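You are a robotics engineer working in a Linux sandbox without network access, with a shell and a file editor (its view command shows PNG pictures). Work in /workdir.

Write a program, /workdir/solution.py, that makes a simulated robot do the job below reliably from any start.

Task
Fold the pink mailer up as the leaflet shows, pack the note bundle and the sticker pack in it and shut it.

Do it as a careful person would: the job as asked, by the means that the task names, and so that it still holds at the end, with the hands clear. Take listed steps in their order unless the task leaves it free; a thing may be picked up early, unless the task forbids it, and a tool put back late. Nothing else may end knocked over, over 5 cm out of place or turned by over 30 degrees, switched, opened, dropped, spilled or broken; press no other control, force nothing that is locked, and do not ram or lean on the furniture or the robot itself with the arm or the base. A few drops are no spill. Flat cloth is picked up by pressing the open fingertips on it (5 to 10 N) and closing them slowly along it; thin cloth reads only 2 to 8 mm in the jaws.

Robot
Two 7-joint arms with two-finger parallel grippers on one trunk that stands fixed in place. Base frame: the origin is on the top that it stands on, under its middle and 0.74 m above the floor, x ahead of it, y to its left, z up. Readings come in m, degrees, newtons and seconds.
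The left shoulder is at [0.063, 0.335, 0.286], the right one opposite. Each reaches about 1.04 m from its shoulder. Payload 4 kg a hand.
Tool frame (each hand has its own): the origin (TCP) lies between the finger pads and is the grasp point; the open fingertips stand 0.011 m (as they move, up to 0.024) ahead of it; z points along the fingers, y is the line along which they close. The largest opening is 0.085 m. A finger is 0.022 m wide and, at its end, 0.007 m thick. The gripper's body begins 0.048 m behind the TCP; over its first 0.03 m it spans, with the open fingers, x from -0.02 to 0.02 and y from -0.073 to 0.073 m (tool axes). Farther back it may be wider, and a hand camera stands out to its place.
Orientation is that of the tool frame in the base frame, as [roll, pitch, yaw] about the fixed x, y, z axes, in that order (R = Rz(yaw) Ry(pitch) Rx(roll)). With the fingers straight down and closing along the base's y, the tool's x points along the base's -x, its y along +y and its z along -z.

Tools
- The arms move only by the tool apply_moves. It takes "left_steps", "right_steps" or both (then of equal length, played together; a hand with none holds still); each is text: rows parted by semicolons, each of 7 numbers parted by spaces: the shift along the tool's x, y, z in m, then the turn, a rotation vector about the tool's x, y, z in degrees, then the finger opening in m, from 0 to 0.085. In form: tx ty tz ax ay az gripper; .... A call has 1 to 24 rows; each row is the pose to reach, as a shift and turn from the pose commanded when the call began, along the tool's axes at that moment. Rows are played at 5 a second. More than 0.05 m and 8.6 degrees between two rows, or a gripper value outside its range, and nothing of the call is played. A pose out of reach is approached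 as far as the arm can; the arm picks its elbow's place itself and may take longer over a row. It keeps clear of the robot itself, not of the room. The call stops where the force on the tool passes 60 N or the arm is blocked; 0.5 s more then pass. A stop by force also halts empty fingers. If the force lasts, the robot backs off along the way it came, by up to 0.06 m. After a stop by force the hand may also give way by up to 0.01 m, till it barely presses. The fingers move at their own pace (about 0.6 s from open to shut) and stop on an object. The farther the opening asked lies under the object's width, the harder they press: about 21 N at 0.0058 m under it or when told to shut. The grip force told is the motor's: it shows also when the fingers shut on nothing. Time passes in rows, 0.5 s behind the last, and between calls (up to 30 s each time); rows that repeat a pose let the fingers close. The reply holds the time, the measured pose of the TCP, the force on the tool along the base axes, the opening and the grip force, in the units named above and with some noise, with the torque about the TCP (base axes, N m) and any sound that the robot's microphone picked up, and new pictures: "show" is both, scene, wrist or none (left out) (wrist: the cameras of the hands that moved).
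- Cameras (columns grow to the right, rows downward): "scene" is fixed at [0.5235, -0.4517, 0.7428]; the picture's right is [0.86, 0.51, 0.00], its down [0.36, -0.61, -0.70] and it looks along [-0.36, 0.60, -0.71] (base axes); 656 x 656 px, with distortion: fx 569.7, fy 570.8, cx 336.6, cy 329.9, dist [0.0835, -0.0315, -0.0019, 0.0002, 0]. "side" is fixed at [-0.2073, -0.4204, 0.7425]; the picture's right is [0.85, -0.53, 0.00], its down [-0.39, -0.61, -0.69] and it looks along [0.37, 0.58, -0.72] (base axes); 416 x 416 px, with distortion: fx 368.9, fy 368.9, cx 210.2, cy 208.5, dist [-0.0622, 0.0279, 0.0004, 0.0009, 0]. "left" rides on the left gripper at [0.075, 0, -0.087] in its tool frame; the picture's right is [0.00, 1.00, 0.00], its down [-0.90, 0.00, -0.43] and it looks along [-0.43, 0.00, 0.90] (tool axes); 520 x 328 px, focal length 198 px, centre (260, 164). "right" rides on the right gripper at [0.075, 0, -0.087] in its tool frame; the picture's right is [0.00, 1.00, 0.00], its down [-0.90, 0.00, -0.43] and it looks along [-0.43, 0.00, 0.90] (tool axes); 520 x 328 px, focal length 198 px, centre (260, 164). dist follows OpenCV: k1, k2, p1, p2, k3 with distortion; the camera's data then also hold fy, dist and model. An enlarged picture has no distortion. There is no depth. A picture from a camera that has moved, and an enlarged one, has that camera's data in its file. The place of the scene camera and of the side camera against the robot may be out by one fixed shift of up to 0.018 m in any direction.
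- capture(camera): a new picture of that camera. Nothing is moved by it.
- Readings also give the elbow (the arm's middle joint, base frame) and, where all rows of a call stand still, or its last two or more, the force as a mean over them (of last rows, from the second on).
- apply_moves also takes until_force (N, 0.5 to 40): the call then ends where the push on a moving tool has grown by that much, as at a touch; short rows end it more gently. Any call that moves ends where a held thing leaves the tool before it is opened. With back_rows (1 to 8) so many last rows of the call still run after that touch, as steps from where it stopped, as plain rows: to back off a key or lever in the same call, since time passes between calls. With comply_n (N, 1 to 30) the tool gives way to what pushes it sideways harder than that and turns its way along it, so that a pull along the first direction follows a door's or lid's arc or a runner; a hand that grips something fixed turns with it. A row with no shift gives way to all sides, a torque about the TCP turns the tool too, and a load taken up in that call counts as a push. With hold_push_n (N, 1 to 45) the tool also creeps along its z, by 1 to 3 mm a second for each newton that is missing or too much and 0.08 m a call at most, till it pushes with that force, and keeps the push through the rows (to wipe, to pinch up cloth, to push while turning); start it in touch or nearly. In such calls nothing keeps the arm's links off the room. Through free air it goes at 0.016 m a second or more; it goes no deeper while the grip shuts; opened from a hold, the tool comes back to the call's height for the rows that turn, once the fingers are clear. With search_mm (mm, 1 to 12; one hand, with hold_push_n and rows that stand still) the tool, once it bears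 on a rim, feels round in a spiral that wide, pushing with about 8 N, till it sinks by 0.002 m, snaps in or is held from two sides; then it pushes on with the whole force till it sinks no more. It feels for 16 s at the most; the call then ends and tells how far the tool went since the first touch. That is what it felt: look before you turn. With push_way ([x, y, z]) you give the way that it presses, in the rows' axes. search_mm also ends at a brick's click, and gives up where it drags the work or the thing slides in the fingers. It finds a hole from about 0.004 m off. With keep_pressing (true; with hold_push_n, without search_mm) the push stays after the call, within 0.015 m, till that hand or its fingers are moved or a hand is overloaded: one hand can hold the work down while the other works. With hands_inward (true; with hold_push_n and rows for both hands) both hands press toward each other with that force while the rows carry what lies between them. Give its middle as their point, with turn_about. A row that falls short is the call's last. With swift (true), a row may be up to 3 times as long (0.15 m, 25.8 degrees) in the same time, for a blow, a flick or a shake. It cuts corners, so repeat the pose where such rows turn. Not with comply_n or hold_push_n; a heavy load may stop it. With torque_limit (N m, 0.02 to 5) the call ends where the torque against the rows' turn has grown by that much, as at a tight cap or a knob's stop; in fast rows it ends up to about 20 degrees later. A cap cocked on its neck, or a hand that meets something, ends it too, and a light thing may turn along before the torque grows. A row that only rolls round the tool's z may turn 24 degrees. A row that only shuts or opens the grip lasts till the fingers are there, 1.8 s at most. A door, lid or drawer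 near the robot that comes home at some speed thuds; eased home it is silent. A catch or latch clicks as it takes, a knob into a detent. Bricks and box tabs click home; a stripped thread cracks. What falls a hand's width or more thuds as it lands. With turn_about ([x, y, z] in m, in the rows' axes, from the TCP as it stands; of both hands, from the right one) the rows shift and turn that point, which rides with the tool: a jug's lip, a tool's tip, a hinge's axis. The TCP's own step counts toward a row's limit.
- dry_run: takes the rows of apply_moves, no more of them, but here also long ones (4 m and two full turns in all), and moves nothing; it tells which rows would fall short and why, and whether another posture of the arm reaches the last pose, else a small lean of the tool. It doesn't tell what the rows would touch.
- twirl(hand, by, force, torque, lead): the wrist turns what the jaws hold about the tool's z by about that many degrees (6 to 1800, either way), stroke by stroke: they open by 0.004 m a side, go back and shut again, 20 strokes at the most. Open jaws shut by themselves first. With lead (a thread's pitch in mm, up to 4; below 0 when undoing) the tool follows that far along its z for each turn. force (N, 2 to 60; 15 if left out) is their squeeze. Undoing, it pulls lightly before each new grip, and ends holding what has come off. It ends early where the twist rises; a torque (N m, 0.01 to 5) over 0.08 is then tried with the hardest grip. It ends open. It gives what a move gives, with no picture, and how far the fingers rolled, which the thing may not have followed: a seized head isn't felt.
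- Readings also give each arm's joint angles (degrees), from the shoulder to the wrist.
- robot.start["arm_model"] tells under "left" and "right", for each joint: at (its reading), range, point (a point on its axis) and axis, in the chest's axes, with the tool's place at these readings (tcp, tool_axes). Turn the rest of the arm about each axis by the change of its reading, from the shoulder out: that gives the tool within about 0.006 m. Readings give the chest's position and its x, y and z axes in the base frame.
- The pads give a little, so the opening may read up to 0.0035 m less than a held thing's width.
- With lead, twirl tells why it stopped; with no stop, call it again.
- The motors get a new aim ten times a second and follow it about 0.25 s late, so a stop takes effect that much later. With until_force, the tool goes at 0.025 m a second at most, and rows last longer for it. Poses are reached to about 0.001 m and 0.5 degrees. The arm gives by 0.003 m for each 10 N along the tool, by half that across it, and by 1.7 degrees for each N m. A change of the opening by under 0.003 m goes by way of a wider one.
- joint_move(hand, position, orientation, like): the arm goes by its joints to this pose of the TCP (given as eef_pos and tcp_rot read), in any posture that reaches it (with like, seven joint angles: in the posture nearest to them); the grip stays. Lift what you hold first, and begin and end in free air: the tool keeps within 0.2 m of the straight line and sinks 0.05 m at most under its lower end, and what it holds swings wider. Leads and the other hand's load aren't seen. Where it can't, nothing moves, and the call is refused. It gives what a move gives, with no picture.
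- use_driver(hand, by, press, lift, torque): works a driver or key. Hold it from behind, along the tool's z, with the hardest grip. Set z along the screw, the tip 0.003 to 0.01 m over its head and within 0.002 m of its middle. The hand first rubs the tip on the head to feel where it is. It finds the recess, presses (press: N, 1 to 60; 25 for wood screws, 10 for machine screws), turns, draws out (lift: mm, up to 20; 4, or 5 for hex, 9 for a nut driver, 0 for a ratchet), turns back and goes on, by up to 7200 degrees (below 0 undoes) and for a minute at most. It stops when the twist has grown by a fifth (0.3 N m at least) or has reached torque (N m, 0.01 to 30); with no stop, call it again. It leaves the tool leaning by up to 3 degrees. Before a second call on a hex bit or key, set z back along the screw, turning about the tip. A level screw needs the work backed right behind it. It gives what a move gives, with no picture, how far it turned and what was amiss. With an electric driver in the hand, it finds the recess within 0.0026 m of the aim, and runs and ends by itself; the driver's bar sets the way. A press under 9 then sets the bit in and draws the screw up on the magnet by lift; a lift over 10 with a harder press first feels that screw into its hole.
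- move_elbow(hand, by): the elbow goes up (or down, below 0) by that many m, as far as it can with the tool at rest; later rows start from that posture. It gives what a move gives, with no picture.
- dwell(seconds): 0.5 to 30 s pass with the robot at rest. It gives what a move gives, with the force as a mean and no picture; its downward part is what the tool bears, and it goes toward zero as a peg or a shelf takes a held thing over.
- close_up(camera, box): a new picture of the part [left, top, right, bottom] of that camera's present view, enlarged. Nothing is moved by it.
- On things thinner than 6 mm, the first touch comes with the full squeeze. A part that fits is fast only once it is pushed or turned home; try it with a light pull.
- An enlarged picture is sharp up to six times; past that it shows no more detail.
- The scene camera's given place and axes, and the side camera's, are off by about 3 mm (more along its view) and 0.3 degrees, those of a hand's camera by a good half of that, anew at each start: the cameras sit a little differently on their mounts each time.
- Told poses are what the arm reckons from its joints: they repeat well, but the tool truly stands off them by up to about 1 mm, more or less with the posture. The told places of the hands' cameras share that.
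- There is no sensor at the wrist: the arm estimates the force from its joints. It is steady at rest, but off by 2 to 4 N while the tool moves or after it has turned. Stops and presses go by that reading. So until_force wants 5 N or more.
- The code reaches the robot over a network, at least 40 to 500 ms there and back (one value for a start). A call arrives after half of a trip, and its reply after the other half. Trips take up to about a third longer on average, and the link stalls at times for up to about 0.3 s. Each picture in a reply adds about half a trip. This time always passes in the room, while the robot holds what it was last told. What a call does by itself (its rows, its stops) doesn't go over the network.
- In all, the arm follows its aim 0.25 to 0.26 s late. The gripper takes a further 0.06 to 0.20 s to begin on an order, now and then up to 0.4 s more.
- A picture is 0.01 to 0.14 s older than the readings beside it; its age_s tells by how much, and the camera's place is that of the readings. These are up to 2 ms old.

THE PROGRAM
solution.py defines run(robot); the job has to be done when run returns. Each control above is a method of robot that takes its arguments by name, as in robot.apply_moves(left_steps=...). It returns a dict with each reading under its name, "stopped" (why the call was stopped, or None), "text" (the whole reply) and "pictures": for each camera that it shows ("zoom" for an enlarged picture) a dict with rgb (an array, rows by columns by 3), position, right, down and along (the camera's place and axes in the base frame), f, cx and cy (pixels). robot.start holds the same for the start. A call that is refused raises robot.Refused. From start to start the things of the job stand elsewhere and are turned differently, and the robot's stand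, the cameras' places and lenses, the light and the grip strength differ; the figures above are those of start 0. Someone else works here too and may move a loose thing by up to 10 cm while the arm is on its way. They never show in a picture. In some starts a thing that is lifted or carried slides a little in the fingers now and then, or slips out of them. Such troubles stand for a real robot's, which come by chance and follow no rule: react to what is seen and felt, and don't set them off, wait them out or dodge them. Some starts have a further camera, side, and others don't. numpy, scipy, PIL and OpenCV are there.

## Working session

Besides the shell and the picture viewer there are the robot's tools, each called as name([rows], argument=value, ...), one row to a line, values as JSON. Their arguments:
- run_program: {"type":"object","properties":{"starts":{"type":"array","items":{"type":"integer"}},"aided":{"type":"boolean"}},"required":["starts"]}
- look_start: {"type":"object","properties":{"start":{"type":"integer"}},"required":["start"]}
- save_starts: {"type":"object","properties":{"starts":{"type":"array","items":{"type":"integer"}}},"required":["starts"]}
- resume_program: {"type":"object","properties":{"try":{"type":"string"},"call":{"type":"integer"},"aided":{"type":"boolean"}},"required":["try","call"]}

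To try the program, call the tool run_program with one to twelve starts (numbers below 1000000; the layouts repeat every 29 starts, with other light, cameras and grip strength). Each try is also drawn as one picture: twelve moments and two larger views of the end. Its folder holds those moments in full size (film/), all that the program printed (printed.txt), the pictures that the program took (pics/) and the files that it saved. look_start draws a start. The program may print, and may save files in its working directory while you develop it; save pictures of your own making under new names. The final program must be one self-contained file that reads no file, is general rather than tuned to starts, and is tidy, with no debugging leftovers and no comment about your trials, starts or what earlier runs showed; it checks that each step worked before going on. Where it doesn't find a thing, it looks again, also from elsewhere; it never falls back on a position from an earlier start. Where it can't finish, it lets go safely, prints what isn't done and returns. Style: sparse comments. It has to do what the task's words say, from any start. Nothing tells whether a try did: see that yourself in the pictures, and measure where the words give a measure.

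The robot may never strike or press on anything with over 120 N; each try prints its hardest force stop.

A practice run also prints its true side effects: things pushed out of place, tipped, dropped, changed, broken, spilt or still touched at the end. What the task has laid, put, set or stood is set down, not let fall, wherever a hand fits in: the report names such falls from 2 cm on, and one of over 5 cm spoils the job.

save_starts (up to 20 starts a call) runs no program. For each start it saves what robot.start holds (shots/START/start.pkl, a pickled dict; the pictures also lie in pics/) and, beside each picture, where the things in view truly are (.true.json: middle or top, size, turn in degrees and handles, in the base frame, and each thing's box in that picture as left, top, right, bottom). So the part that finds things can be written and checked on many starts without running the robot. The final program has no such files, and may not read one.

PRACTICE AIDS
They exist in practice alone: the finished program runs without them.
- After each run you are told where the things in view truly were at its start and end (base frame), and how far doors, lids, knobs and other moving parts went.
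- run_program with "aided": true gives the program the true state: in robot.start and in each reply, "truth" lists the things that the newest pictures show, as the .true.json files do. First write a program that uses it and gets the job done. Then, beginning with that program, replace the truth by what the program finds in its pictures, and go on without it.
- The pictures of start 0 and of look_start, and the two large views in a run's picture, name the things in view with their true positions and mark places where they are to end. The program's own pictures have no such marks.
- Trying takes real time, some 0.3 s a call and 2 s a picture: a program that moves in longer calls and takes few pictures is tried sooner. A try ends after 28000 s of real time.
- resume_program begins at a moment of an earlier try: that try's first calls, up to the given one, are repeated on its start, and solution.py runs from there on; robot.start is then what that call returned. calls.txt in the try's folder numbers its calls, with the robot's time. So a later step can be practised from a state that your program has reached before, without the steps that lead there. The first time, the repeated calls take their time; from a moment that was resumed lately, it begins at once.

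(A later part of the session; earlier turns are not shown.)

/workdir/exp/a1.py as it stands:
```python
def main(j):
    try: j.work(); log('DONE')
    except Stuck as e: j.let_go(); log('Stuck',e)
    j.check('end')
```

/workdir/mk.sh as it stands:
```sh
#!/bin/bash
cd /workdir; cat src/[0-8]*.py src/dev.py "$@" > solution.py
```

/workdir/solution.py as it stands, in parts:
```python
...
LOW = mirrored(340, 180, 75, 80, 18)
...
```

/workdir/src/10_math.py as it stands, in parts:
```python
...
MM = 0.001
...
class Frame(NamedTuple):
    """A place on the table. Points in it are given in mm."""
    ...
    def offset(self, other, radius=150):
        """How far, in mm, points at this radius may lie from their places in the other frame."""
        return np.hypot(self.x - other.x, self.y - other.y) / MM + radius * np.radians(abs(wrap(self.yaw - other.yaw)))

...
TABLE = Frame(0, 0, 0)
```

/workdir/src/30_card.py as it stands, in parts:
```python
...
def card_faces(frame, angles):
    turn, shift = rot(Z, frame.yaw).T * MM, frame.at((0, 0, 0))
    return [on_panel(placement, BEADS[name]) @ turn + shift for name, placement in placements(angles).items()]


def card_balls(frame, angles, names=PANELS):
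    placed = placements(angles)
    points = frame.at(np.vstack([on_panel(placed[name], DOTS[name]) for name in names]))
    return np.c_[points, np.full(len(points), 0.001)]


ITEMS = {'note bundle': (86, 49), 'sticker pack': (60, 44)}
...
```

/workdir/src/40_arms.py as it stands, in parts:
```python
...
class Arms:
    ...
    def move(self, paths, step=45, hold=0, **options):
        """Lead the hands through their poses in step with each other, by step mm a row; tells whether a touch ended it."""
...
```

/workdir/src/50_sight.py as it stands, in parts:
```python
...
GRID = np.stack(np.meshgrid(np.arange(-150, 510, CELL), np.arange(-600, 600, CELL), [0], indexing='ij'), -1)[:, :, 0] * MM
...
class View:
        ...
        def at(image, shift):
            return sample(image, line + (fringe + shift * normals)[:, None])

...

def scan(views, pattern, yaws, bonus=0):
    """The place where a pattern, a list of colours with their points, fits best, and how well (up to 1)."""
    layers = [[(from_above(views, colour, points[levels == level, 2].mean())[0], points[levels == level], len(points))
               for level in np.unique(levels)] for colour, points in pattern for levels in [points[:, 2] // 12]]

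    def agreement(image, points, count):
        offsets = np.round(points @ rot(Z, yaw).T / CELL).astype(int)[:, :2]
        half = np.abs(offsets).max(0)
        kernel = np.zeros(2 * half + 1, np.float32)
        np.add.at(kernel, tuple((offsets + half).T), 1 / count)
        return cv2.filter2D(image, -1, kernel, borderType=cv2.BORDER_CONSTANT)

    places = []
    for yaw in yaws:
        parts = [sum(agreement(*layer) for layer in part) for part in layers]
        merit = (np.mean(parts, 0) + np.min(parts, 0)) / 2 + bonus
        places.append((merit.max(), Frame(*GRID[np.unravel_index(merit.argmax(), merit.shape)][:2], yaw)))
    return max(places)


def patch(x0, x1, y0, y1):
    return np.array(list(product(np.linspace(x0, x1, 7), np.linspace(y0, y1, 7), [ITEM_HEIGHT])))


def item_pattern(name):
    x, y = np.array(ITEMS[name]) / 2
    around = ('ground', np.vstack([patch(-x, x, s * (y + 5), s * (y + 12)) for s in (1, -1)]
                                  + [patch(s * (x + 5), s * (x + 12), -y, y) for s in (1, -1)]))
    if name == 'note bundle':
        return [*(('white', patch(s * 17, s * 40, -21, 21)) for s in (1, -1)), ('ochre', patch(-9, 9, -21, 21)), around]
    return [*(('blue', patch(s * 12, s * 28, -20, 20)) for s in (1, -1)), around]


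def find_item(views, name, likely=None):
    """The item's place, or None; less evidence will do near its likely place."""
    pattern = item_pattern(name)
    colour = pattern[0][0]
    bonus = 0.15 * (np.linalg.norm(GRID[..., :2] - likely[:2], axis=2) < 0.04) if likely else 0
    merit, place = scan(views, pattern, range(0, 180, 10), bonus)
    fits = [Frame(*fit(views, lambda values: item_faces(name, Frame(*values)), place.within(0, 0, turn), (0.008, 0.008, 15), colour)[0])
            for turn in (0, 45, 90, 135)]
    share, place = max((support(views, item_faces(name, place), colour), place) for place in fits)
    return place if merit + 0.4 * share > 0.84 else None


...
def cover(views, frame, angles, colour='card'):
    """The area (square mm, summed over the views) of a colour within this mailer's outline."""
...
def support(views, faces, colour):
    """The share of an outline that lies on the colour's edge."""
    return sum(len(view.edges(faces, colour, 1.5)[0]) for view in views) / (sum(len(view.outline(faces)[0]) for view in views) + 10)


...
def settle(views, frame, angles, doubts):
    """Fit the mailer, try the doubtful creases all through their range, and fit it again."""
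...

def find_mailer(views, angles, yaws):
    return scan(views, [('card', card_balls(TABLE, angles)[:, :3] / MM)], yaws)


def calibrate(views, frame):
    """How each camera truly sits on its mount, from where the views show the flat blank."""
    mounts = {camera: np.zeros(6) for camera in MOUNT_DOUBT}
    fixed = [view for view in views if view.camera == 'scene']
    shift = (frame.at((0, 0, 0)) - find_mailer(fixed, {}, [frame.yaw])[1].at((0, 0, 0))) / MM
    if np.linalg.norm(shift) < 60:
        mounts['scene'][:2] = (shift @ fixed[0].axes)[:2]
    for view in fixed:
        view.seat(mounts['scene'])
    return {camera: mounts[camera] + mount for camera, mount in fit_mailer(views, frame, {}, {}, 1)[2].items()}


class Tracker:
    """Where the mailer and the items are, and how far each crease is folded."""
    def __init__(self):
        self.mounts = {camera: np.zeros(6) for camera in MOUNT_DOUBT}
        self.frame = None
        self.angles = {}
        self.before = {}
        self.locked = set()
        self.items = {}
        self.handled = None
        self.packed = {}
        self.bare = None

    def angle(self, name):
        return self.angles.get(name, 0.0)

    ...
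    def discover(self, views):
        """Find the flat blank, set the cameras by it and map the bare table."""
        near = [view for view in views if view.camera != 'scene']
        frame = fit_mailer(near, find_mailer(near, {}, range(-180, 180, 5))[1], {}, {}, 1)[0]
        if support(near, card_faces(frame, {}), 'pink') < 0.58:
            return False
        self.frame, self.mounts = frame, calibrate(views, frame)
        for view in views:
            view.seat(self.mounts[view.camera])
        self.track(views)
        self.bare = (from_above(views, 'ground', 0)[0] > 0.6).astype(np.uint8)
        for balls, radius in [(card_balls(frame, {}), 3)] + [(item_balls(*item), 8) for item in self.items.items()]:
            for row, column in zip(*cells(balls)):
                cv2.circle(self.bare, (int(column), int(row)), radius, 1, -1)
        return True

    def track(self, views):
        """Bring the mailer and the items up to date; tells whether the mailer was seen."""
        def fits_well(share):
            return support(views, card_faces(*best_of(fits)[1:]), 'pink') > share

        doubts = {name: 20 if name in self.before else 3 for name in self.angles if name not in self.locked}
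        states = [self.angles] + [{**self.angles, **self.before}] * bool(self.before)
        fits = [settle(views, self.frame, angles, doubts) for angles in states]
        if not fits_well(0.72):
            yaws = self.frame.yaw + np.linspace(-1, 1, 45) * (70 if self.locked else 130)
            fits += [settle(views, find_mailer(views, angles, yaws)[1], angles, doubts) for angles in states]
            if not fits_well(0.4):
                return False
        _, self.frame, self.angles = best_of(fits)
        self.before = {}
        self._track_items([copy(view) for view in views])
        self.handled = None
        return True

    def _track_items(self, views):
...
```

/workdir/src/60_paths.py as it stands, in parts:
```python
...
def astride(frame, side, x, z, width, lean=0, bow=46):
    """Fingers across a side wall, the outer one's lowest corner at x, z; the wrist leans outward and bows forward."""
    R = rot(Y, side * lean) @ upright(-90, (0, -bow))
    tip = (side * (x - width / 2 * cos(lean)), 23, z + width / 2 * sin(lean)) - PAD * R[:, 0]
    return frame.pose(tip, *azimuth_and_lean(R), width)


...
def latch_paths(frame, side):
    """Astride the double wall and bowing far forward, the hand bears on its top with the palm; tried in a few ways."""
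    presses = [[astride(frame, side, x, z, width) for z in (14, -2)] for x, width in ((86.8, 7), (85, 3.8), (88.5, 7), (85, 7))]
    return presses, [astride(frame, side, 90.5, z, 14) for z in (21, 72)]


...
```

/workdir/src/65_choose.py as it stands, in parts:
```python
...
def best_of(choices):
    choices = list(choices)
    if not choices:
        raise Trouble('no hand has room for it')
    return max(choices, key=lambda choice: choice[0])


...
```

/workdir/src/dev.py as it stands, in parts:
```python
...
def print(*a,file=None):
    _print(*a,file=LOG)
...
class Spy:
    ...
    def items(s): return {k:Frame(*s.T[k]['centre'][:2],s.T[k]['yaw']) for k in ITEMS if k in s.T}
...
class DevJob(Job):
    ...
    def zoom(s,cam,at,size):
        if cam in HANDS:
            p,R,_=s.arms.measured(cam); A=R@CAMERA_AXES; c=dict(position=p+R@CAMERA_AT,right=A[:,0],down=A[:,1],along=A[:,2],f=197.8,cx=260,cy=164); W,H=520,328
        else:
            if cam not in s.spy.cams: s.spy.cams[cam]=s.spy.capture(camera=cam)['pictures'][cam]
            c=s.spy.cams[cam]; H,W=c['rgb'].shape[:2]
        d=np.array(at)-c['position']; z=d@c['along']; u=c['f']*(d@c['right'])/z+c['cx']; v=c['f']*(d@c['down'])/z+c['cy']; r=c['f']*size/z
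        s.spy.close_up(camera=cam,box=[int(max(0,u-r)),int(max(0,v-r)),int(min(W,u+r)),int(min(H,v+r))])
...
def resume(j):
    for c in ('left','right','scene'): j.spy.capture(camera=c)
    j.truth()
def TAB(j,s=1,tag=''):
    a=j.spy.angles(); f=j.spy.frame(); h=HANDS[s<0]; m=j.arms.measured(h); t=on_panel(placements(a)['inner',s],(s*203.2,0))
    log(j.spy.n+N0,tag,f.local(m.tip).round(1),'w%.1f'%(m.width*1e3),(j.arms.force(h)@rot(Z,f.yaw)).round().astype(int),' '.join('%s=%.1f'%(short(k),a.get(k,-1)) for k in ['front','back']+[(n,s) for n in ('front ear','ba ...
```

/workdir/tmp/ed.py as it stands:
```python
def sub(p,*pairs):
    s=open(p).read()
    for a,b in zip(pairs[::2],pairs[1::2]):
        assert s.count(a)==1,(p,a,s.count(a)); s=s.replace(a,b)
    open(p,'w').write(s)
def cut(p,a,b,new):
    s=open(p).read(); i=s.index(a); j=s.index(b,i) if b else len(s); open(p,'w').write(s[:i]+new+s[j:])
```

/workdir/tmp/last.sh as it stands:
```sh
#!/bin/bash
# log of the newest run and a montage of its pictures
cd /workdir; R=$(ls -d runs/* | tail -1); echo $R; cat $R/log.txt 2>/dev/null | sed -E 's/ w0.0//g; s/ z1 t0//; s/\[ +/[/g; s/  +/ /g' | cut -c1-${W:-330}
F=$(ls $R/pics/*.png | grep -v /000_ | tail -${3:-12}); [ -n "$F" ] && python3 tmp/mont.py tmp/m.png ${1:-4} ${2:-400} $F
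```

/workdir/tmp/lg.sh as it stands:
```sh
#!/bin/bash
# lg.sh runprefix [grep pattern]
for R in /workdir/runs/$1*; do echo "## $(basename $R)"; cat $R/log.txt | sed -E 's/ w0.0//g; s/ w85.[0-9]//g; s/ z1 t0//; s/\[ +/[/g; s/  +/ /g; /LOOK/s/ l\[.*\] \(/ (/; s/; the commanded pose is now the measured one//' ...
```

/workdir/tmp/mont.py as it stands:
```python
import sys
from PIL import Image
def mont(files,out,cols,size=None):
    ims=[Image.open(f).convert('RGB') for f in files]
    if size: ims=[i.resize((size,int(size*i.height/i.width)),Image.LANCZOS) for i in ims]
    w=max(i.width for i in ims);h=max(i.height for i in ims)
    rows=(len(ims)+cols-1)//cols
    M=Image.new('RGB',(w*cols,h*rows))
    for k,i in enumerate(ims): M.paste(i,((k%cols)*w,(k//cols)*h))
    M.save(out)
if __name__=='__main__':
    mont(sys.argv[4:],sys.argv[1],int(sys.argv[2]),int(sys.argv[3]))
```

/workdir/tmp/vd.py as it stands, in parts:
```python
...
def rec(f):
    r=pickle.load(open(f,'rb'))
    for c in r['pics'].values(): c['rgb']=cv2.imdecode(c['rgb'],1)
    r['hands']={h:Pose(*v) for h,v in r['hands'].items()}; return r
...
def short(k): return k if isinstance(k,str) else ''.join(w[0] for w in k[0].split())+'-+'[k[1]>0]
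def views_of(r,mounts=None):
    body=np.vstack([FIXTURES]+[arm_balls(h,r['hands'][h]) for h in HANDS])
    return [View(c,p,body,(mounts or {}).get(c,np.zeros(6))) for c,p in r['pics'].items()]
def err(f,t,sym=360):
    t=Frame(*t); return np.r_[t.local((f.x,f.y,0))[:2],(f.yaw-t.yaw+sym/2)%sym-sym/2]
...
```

```bash
cd /workdir && python - <<'E'
import sys; sys.path.insert(0,'tmp')
from ed import *
S='src/50_sight.py'
cut(S,'        def fits_well(share):','        self.before = {}\n        self._track','''        def settled(places):
            fits = [settle(views, place, angles, doubts) for place, angles in zip(places, states)]
            return best_of((area - 800 * rank, frame, angles) for rank, (area, frame, angles) in enumerate(fits))

        doubts = {name: 20 if name in self.before else 3 for name in self.angles if name not in self.locked}
        states = [self.angles] + [{**self.angles, **self.before}] * bool(self.before)
        best = settled([self.frame] * 2)
        if support(views, card_faces(*best[1:]), 'pink') < 0.72:
            yaws = self.frame.yaw + np.linspace(-1, 1, 45) * (70 if self.locked else 130)
            best = best_of([best, settled([find_mailer(views, angles, yaws, around(self.frame, 0.22)) for angles in states])])
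        _, frame, angles = best
        bared = cover(views, self.frame, angles, 'table') - cover(views, frame, angles, 'table')
        if support(views, card_faces(frame, angles), 'pink') < 0.45 or frame.offset(self.frame) > 8 and bared < 300:
            return False
        self.frame, self.angles = frame, angles
''')
sub(S,"""def find_mailer(views, angles, yaws):
    return scan(views, [('card', card_balls(TABLE, angles)[:, :3] / MM)], yaws)""","""def find_mailer(views, angles, yaws, bonus=0):
    return scan(views, [('card', card_balls(TABLE, angles)[:, :3] / MM)], yaws, bonus)[1]""",
"[frame.yaw])[1].at","[frame.yaw]).at","range(-180, 180, 5))[1]","range(-180, 180, 5))",
"""    bonus = 0.15 * (np.linalg.norm(GRID[..., :2] - likely[:2], axis=2) < 0.04) if likely else 0
    merit, place = scan(views, pattern, range(0, 180, 10), bonus)""","""    merit, place = scan(views, pattern, range(0, 180, 10), 0.15 * around(likely, 0.04) if likely else 0)""",
"def scan(","""def around(place, radius):
    return np.linalg.norm(GRID[..., :2] - place[:2], axis=2) < radius


def scan(""",
"    around = ('ground'","    rim = ('ground'","                                  + [patch(s * (x","                               + [patch(s * (x","21)), around]","21)), rim]","for s in (1, -1)), around]","for s in (1, -1)), rim]",
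'''        """Bring the mailer and the items up to date; tells whether the mailer was seen."""
''','''        """Bring the mailer and the items up to date; tells whether the mailer was seen."""
        seen = self._track_mailer(views)
        self._track_items([copy(view) for view in views])
        self.handled = None
        return seen

    def _track_mailer(self, views):
''',
"""        self.frame, self.angles = frame, angles
        self.before = {}
        self._track_items([copy(view) for view in views])
        self.handled = None
""","""        self.frame, self.angles, self.before = frame, angles, {}
""")
E
cat > tmp/v5.py <<'E'
# replay the tracker on recorded looks (new-style records)
exec(open('/workdir/tmp/vd.py').read())
E=[]
for run in sys.argv[1:]:
    run,_,only=run.partition(':')
    for f in sorted(glob.glob(f'/workdir/runs/{run}/look*.pkl'))[2:]:
        if only and str(int(f[-7:-4])) not in only.split(','): continue
        r=rec(f); K=Tracker(); K.mounts=r['mounts']; K.frame=Frame(*r['frame']); K.angles=dict(r['angles']); K.before=dict(r['unsure']); K.locked=r['locked']; K.handled=r['handled']; K.packed=dict.fromkeys(r['packed']); K.items={k:Frame(*v) for k,v in r['items'].items()}
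        t0=time.time(); V=views_of(r,K.mounts); T=r['tangles']; ok=K.track(V)
        sp=support(V,card_faces(K.frame,K.angles),'pink'); e=err(K.frame,r['tframe'])
        if r['tag'][0]=='i': E.append(e)
        A=' '.join('%s%s=%.0f(%.0f)'%('*'*(n in r['unsure']),short(n),K.angle(n),T[n]) for n in T if n[0]!='rim' and abs(K.angle(n)-T[n])>(20 if 'ear' in n[0] else 8) and (n in r['unsure'] or only))
        I=' '.join(k[0]+('' if k in K.packed or k in K.items and np.abs(err(K.items[k],r['titems'][k],180)).max()<5 else str(err(K.items[k],r['titems'][k],180).round()) if k in K.items else 'LOST') for k in ITEMS)
        if only or A or np.abs(e).max()>3 or sp<0.7 or not ok or '[' in I or 'LOST' in I: print(run[-2:],r['call'],r['tag'][0],'' if ok else 'UNSEEN',e.round(1),'%.2f'%sp,A,I,'%.0fs'%(time.time()-t0))
print(np.mean(E,0),np.std(E,0))
E
cd tmp; (python v5.py 058_start{66,67} > o1.txt & python v5.py 058_start{68,71} >o2.txt; wait); cat o1.txt o2.txt; cd ..; cat > exp/l1.py <<'E'
N0=140; FINE=1
def main(j):
    resume(j); arms=j.arms; f=Frame(0.2245,0.0015,90.2); side=1; hand='left'
    f=j.frame; TAB(j,1,'start')
    arms.move({hand:astride(f,side,86.8,14,7)},step=8,hold=3); TAB(j,1,'poised')
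    for z in (8,4,1,-2,-5,-8):
        arms.move({hand:astride(f,side,86.8,z,7)},step=4,hold=1); TAB(j,1,z)
        if arms.clicks>=2: break
    j.zoom('scene',f.at((84,0,40)),0.09); j.spy.capture(camera='left'); j.spy.capture(camera='right')
E
./mk.sh exp/l1.py
```

```text
66 20 i  [ 0.4 -1.   0. ] 0.96  nLOST s 1s
66 24 i  [ 0.5 -1.1  0. ] 0.97  nLOST s 1s
66 145 c  [-2.1  0.5 -0.2] 0.66  n s 4s
66 219 c  [-4.   3.4 -1.1] 0.59  n s 5s
66 235 c  [-0.   2.4 -0.2] 0.53  n s 5s
66 240 i UNSEEN [  39.1 -265.3    5.1] 0.13  n s 4s
66 244 c  [-0.2  2.  -0.2] 0.64  n s 5s
66 249 i UNSEEN [  42.2 -264.8    4.9] 0.10  n s 4s
66 253 c  [0.1 2.5 0.1] 0.63  n s 4s
66 258 i UNSEEN [  42.1 -265.1    4.9] 0.10  n s 4s
66 262 c  [-0.3  2.6  0.2] 0.51  n s 5s
66 267 i UNSEEN [  50.  -264.8    4.2] 0.10  n s 4s
66 271 c  [-0.6  3.4  0.6] 0.55  n s 5s
66 276 i UNSEEN [  44.7 -265.     4.6] 0.10  n s 4s
[  6.14 -37.18   0.66] [15.14 91.5   1.66]
68 42 c  [0.6 3.  0. ] 0.93  n s 0s
68 76 c  [-3.8  0.2 -0.1] 0.76  n s 0s
68 275 i  [0.  3.2 0.1] 0.80  n s 0s
68 280 c  [-0.4  3.2  0.2] 0.87  n s 0s
71 194 c  [ 0.2  0.3 -0.1] 0.66  n s 8s
71 210 c  [1.2 1.1 0.3] 0.57  n s 5s
71 225 c  [0.  2.7 0. ] 0.50  n s 4s
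[-0.47  1.15  0.07] [0.89 1.56 0.17]
```

resume_program(try="058_start68", call=140, aided=true)

```text
start 68: the program ran to its end; ended at 345 s after 13 calls; force stops 0; side effects: wj mailer left back ear is still touched; wj mailer right side is still touched; wj mailer right roll is still touched; wj mailer right inner is still touched; picture: runs/059_start68/film.png
truly, at the start (base frame, m): pink mailer middle [0.265, -0.001, 0.001], turned 84.0 degrees; note bundle middle [0.295, -0.275, 0.009], turned -23.0 degrees; pink mailer inside top [0.261, 0.0, 0.002], turned 84.0 degrees; sticker pack middle [0.179, 0.212, 0.009], turned 109.0 degrees; pink mailer right front ear middle [0.359, 0.098, 0.001], turned to -0.0 degrees (shut 90.0, open 0.0); pink mailer right inner wall middle [0.284, 0.174, 0.001], turned to 0.0 degrees (shut 90.0, open 0.0); pink mailer right wall top middle [0.281, 0.144, 0.001], turned to 0.0 degrees (shut 90.0, open 0.0); pink mailer right outer wall middle [0.277, 0.113, 0.001], turned to -0.0 degrees (shut 90.0, open 0.0); pink mailer front wall middle [0.348, -0.01, 0.001], turned to 0.0 degrees (shut 90.0, open 0.0); pink mailer left front ear middle [0.335, -0.117, 0.001], turned to -0.0 degrees (shut 90.0, open 0.0); pink mailer right back ear middle [0.194, 0.116, 0.001], turned to 0.0 degrees (shut 90.0, open 0.0); pink mailer left inner wall middle [0.245, -0.175, 0.001], turned to 0.0 degrees (shut 90.0, open 0.0); pink mailer left wall top middle [0.249, -0.145, 0.001], turned to 0.0 degrees (shut 90.0, open 0.0); pink mailer left outer wall middle [0.252, -0.114, 0.001], turned to -0.0 degrees (shut 90.0, open 0.0); pink mailer back wall middle [0.181, 0.009, 0.001], turned to -0.0 degrees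 (shut 90.0, open 0.0); pink mailer right lid wing middle [0.107, 0.116, 0.001], turned to 0.0 degrees (shut 90.0, open 0.0)
truly, at the end (base frame, m): pink mailer middle [0.224, 0.004, 0.001], turned 89.0 degrees; note bundle middle [0.295, -0.275, 0.009], turned -23.0 degrees; pink mailer inside top [0.22, 0.004, 0.002], turned 89.0 degrees; sticker pack middle [0.221, 0.4, 0.009], turned 120.0 degrees; pink mailer right inner wall middle [0.225, 0.084, 0.03], turned to 87.6 degrees (shut 90.0, open 0.0); pink mailer right outer wall middle [0.225, 0.09, 0.03], turned to 89.6 degrees (shut 90.0, open 0.0); pink mailer right back ear middle [0.194, 0.088, 0.027], turned to 89.5 degrees (shut 90.0, open 0.0); pink mailer right wall top middle [0.225, 0.087, 0.058], turned to 91.8 degrees (shut 90.0, open 0.0); pink mailer right front ear middle [0.259, 0.087, 0.03], turned to 89.5 degrees (shut 90.0, open 0.0); pink mailer left back ear middle [0.192, -0.077, 0.027], turned to 94.7 degrees (shut 90.0, open 0.0); pink mailer left front ear middle [0.258, -0.089, 0.03], turned to 68.9 degrees (shut 90.0, open 0.0); pink mailer left outer wall middle [0.222, -0.111, 0.001], turned to 0.1 degrees (shut 90.0, open 0.0); pink mailer left lid wing middle [0.144, -0.094, 0.109], turned to 0.1 degrees (shut 90.0, open 0.0); pink mailer left wall top middle [0.222, -0.142, 0.001], turned to -0.0 degrees (shut 90.0, open 0.0); pink mailer back wall middle [0.168, 0.004, 0.03], turned to 91.3 degrees (shut 90.0, open 0.0); pink mailer right lid wing middle [0.147, 0.103, 0.109], turned to 0.1 degrees (shut 90.0, open 0.0)
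truly, parts that move: pink mailer right front ear turns from 90 (shut) to 0 (open) degrees: -0 at the start, -24.6 to 152.4 on the way, 89.5 at the end; pink mailer right inner wall turns from 90 (shut) to 0 (open) degrees: 0 at the start, 0 to 129.8 on the way, 87.6 at the end; pink mailer right wall top turns from 90 (shut) to 0 (open) degrees: 0 at the start, -0.2 to 91.8 on the way, 91.8 at the end; pink mailer right outer wall turns from 90 (shut) to 0 (open) degrees: -0 at the start, -0.2 to 90.5 on the way, 89.6 at the end; pink mailer front wall turns from 90 (shut) to 0 (open) degrees: 0 at the start, 0 to 147.8 on the way, 84.3 at the end; pink mailer left front ear turns from 90 (shut) to 0 (open) degrees: -0 at the start, -24.6 to 152.3 on the way, 68.9 at the end; pink mailer right back ear turns from 90 (shut) to 0 (open) degrees: 0 at the start, -27.5 to 157.6 on the way, 89.5 at the end; pink mailer left inner wall turns from 90 (shut) to 0 (open) degrees: 0 at the start, 0 to 0 on the way, -0 at the end
```

```bash
cd /workdir && tmp/last.sh 3 600 3
```

```text
runs/059_start68
143 start [79. 31.9 24. ] w16.0 [-3 1 1] front=-1.0 back=91.6 fe+=89.8 be+=89.9 o+=90.3 r+=36.0 i+=129.8 tab 69.2 7.80 (223.7 3.7 89.5)
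144 poised [83.5 32.1 22.7] w6.7 [-4 2 2] front=-1.0 back=91.5 fe+=90.0 be+=90.0 o+=90.5 r+=51.9 i+=126.6 tab 80.4 5.23 (224.0 3.6 89.3)
 >> 5 ['stopped in row 3 (left hand): the held thing left the tool; the commanded pose is now the measured one']
146 8 [83.3 30.4 17.5] w7.0 [-1 -1 9] front=-1.0 back=91.5 fe+=89.6 be+=89.6 o+=90.0 r+=62.6 i+=116.2 tab 80.3 4.52 (223.8 3.8 89.1)
147 4 [83.6 30.3 16. ] w7.0 [-1 -1 16] front=-1.0 back=91.4 fe+=89.5 be+=89.5 o+=89.7 r+=73.5 i+=105.9 tab 80.5 3.69 (223.8 3.6 89.2)
148 1 [83.6 30.1 15.4] w7.0 [-1 -1 22] front=-1.0 back=91.4 fe+=89.5 be+=89.5 o+=89.7 r+=74.3 i+=105.0 tab 80.4 3.63 (223.8 3.6 89.2)
 >> 9 ['heard: click, click']
149 -2 [83.4 29.5 14.2] w7.0 [-1 0 27] front=-1.0 back=91.3 fe+=89.6 be+=89.5 o+=89.6 r+=91.8 i+=87.6 tab 80.3 2.19 (223.8 3.6 89.2)
```

```bash
cd /workdir && sed -i 's/f=j.frame; TAB/f=Frame(0.2232,0.0014,90.1); TAB/; s/(8,4,1,-2,-5,-8)/(-2,-4,-6,-8,-10)/; /j.zoom/d' exp/l1.py && ./mk.sh exp/l1.py
```

```text
(no output)
```

resume_program(try="058_start68", call=140, aided=true)

```text
start 68: the program ran to its end; ended at 343 s after 8 calls; force stops 0; side effects: wj mailer left back ear is still touched; wj mailer right side is still touched; wj mailer right roll is still touched; picture: runs/060_start68/film.png
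truly, at the start (base frame, m): pink mailer middle [0.265, -0.001, 0.001], turned 84.0 degrees; note bundle middle [0.295, -0.275, 0.009], turned -23.0 degrees; pink mailer inside top [0.261, 0.0, 0.002], turned 84.0 degrees; sticker pack middle [0.179, 0.212, 0.009], turned 109.0 degrees; pink mailer right front ear middle [0.359, 0.098, 0.001], turned to -0.0 degrees (shut 90.0, open 0.0); pink mailer right inner wall middle [0.284, 0.174, 0.001], turned to 0.0 degrees (shut 90.0, open 0.0); pink mailer right wall top middle [0.281, 0.144, 0.001], turned to 0.0 degrees (shut 90.0, open 0.0); pink mailer right outer wall middle [0.277, 0.113, 0.001], turned to -0.0 degrees (shut 90.0, open 0.0); pink mailer front wall middle [0.348, -0.01, 0.001], turned to 0.0 degrees (shut 90.0, open 0.0); pink mailer left front ear middle [0.335, -0.117, 0.001], turned to -0.0 degrees (shut 90.0, open 0.0); pink mailer right back ear middle [0.194, 0.116, 0.001], turned to 0.0 degrees (shut 90.0, open 0.0); pink mailer left inner wall middle [0.245, -0.175, 0.001], turned to 0.0 degrees (shut 90.0, open 0.0); pink mailer left wall top middle [0.249, -0.145, 0.001], turned to 0.0 degrees (shut 90.0, open 0.0); pink mailer left outer wall middle [0.252, -0.114, 0.001], turned to -0.0 degrees (shut 90.0, open 0.0); pink mailer back wall middle [0.181, 0.009, 0.001], turned to -0.0 degrees (shut 90.0, open 0.0); pink mailer right lid wing middle [0.107, 0.116, 0.001], turned to 0.0 degrees (shut 90.0, open 0.0)
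truly, at the end (base frame, m): pink mailer middle [0.223, 0.002, 0.001], turned 89.0 degrees; note bundle middle [0.295, -0.275, 0.009], turned -23.0 degrees; sticker pack middle [0.221, 0.4, 0.009], turned 120.0 degrees; pink mailer right inner wall middle [0.224, 0.083, 0.03], turned to 89.4 degrees (shut 90.0, open 0.0); pink mailer right outer wall middle [0.224, 0.088, 0.03], turned to 90.0 degrees (shut 90.0, open 0.0); pink mailer right wall top middle [0.224, 0.085, 0.058], turned to 91.1 degrees (shut 90.0, open 0.0); pink mailer left back ear middle [0.192, -0.078, 0.027], turned to 96.7 degrees (shut 90.0, open 0.0); pink mailer right front ear middle [0.258, 0.085, 0.03], turned to 89.8 degrees (shut 90.0, open 0.0); pink mailer left front ear middle [0.258, -0.091, 0.03], turned to 68.9 degrees (shut 90.0, open 0.0); pink mailer left outer wall middle [0.222, -0.113, 0.001], turned to 0.4 degrees (shut 90.0, open 0.0); pink mailer left lid wing middle [0.144, -0.096, 0.109], turned to 0.1 degrees (shut 90.0, open 0.0); pink mailer left wall top middle [0.222, -0.144, 0.001], turned to -0.0 degrees (shut 90.0, open 0.0); pink mailer back wall middle [0.168, 0.002, 0.03], turned to 91.3 degrees (shut 90.0, open 0.0); pink mailer right lid wing middle [0.146, 0.101, 0.109], turned to 0.1 degrees (shut 90.0, open 0.0); pink mailer front wall middle [0.282, 0.001, 0.029], turned to 84.4 degrees (shut 90.0, open 0.0); pink mailer left inner wall middle [0.222, -0.174, 0.002], turned to -0.0 degrees (shut 90.0, open 0.0)
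truly, parts that move: pink mailer right front ear turns from 90 (shut) to 0 (open) degrees: -0 at the start, -0 to 90 on the way, 89.8 at the end; pink mailer right inner wall turns from 90 (shut) to 0 (open) degrees: 0 at the start, 0 to 129.8 on the way, 89.4 at the end; pink mailer right wall top turns from 90 (shut) to 0 (open) degrees: 0 at the start, 0 to 91.1 on the way, 91.1 at the end; pink mailer right outer wall turns from 90 (shut) to 0 (open) degrees: -0 at the start, -0 to 90.5 on the way, 90 at the end; pink mailer front wall turns from 90 (shut) to 0 (open) degrees: 0 at the start, 0 to 84.4 on the way, 84.4 at the end; pink mailer left front ear turns from 90 (shut) to 0 (open) degrees: -0 at the start, -0 to 68.9 on the way, 68.9 at the end; pink mailer right back ear turns from 90 (shut) to 0 (open) degrees: 0 at the start, 0 to 89.9 on the way, 89.9 at the end; pink mailer left inner wall turns from 90 (shut) to 0 (open) degrees: 0 at the start, 0 to 0 on the way, -0 at the end
```

```bash
cd /workdir && tmp/lg.sh 060;  W=150 tmp/lg.sh 058 ' latch ' | sed -E 's/ r\[.*\] \(/ (/'
```

```text
## 060_start68
143 start [79. 32.1 24. ] w16.0 [-3 1 1] front=84.3 back=91.6 fe+=89.8 be+=89.9 o+=90.3 r+=36.0 i+=129.8 tab 69.2 7.80 (223.7 3.6 89.4)
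144 poised [82.8 31.5 23.2] w8.3 [0 0 4] front=84.4 back=91.5 fe+=90.0 be+=89.9 o+=90.5 r+=48.7 i+=127.7 tab 78.6 5.52 (223.2 3.6 89.6)
 >> 5 ['stopped in row 3 (left hand): the held thing left the tool']
146 -2 [82.9 31.1 15.8] w7.7 [4 1 30] front=84.4 back=91.4 fe+=89.6 be+=89.9 o+=90.0 r+=72.6 i+=105.8 tab 79.6 3.76 (223.2 3.5 89.6)
 >> 7 ['stopped in row 2 (left hand): the held thing left the tool']
 >> 8 ['heard: click, click']
148 -4 [83.4 30.4 14.2] w7.0 [0 0 33] front=84.4 back=91.3 fe+=89.7 be+=89.9 o+=90.0 r+=91.1 i+=89.4 tab 81.4 2.21 (223.1 1.8 89.5)
## 058_start66
184 latch t429 l[83 31 16] F[10 4 28] w8.5 (225 1 89.2) back=91 fe-=70 i+=104 r+=74
186 latch t433 l[84 30 15] F[4 5 23] w6.5 (225 -2 89.3) back=91 be-=100 fe-=70
212 latch t489 l[48 -3 3] F[5 2 35] r[-83 29 14] F[-4 -1 25] w7.5 (224 -2 88.4) back=91 front=87
## 058_start67
145 latch t340 l[83 29 15] F[-1 2 26] w6.7 (224 -2 89.6) back=91 front=87 fe-=72
171 latch t396 l[48 -5 3] F[5 1 34] r[-84 28 16] F[-2 -2 29] w6.5 (223 0 90.0) back=91 front=86
## 058_start68
143 latch t338 l[83 29 15] F[2 2 28] w8.0 (223 1 89.7) back=91 be-=98 fe-=69 i+=104 r+=74
145 latch t342 l[84 29 15] F[-1 4 27] w6.4 (221 1 90.5) back=91 be-=99 fe-=69 i+=106 r+=75
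147 latch t347 l[83 28 15] F[1 1 27] w7.7 (221 3 89.8) back=91 fe-=69 i+=105 r+=74
149 latch t351 l[84 28 16] F[0 1 28] w6.4 (220 -2 89.5) back=91 be-=99 fe-=69 i+=106 r+=74
179 latch t408 l[84 31 15] F[2 1 29] w6.7 (224 -0 89.3) back=91 fe-=69 i+=107 r+=73
181 latch t412 l[84 32 16] F[-1 0 26] w6.4 (223 -1 89.5) back=91 be-=97 fe-=69 i+=106 r+=74
183 latch t416 l[83 30 14] F[0 3 25] w7.7 (223 1 89.3) back=91 fe-=69
211 latch t474 l[48 0 3] F[3 4 36] r[-83 31 15] F[-5 -1 26] w8.3 (222 2 88.4) back=91 front=88 i-=104 r-=73
213 latch t478 l[48 0 3] F[4 5 36] r[-83 32 16] F[-6 -3 25] w6.7 (222 2 88.4) back=91 front=88
## 058_start71
174 latch t371 l[83 30 16] F[8 4 30] w7.1 (224 0 89.4) back=91 fe-=69 i+=105 r+=75
176 latch t375 l[84 30 15] F[3 4 28] w6.4 (223 -2 89.8) back=91 be-=97 fe-=69
203 latch t436 l[46 -5 3] F[4 3 35] r[-83 28 15] F[-2 0 26] w6.9 (223 -2 89.2) back=91 front=86
```

```bash
cd /workdir && python - <<'E'
import sys; sys.path.insert(0,'tmp')
from ed import *
sub('src/60_paths.py',"for z in (14, -2)] for x, width in ((86.8, 7), (85, 3.8),","for z in (14, -6)] for x, width in ((87.2, 7), (85.3, 3.8),")
E
./mk.sh exp/a1.py
```

```text
(no output)
```

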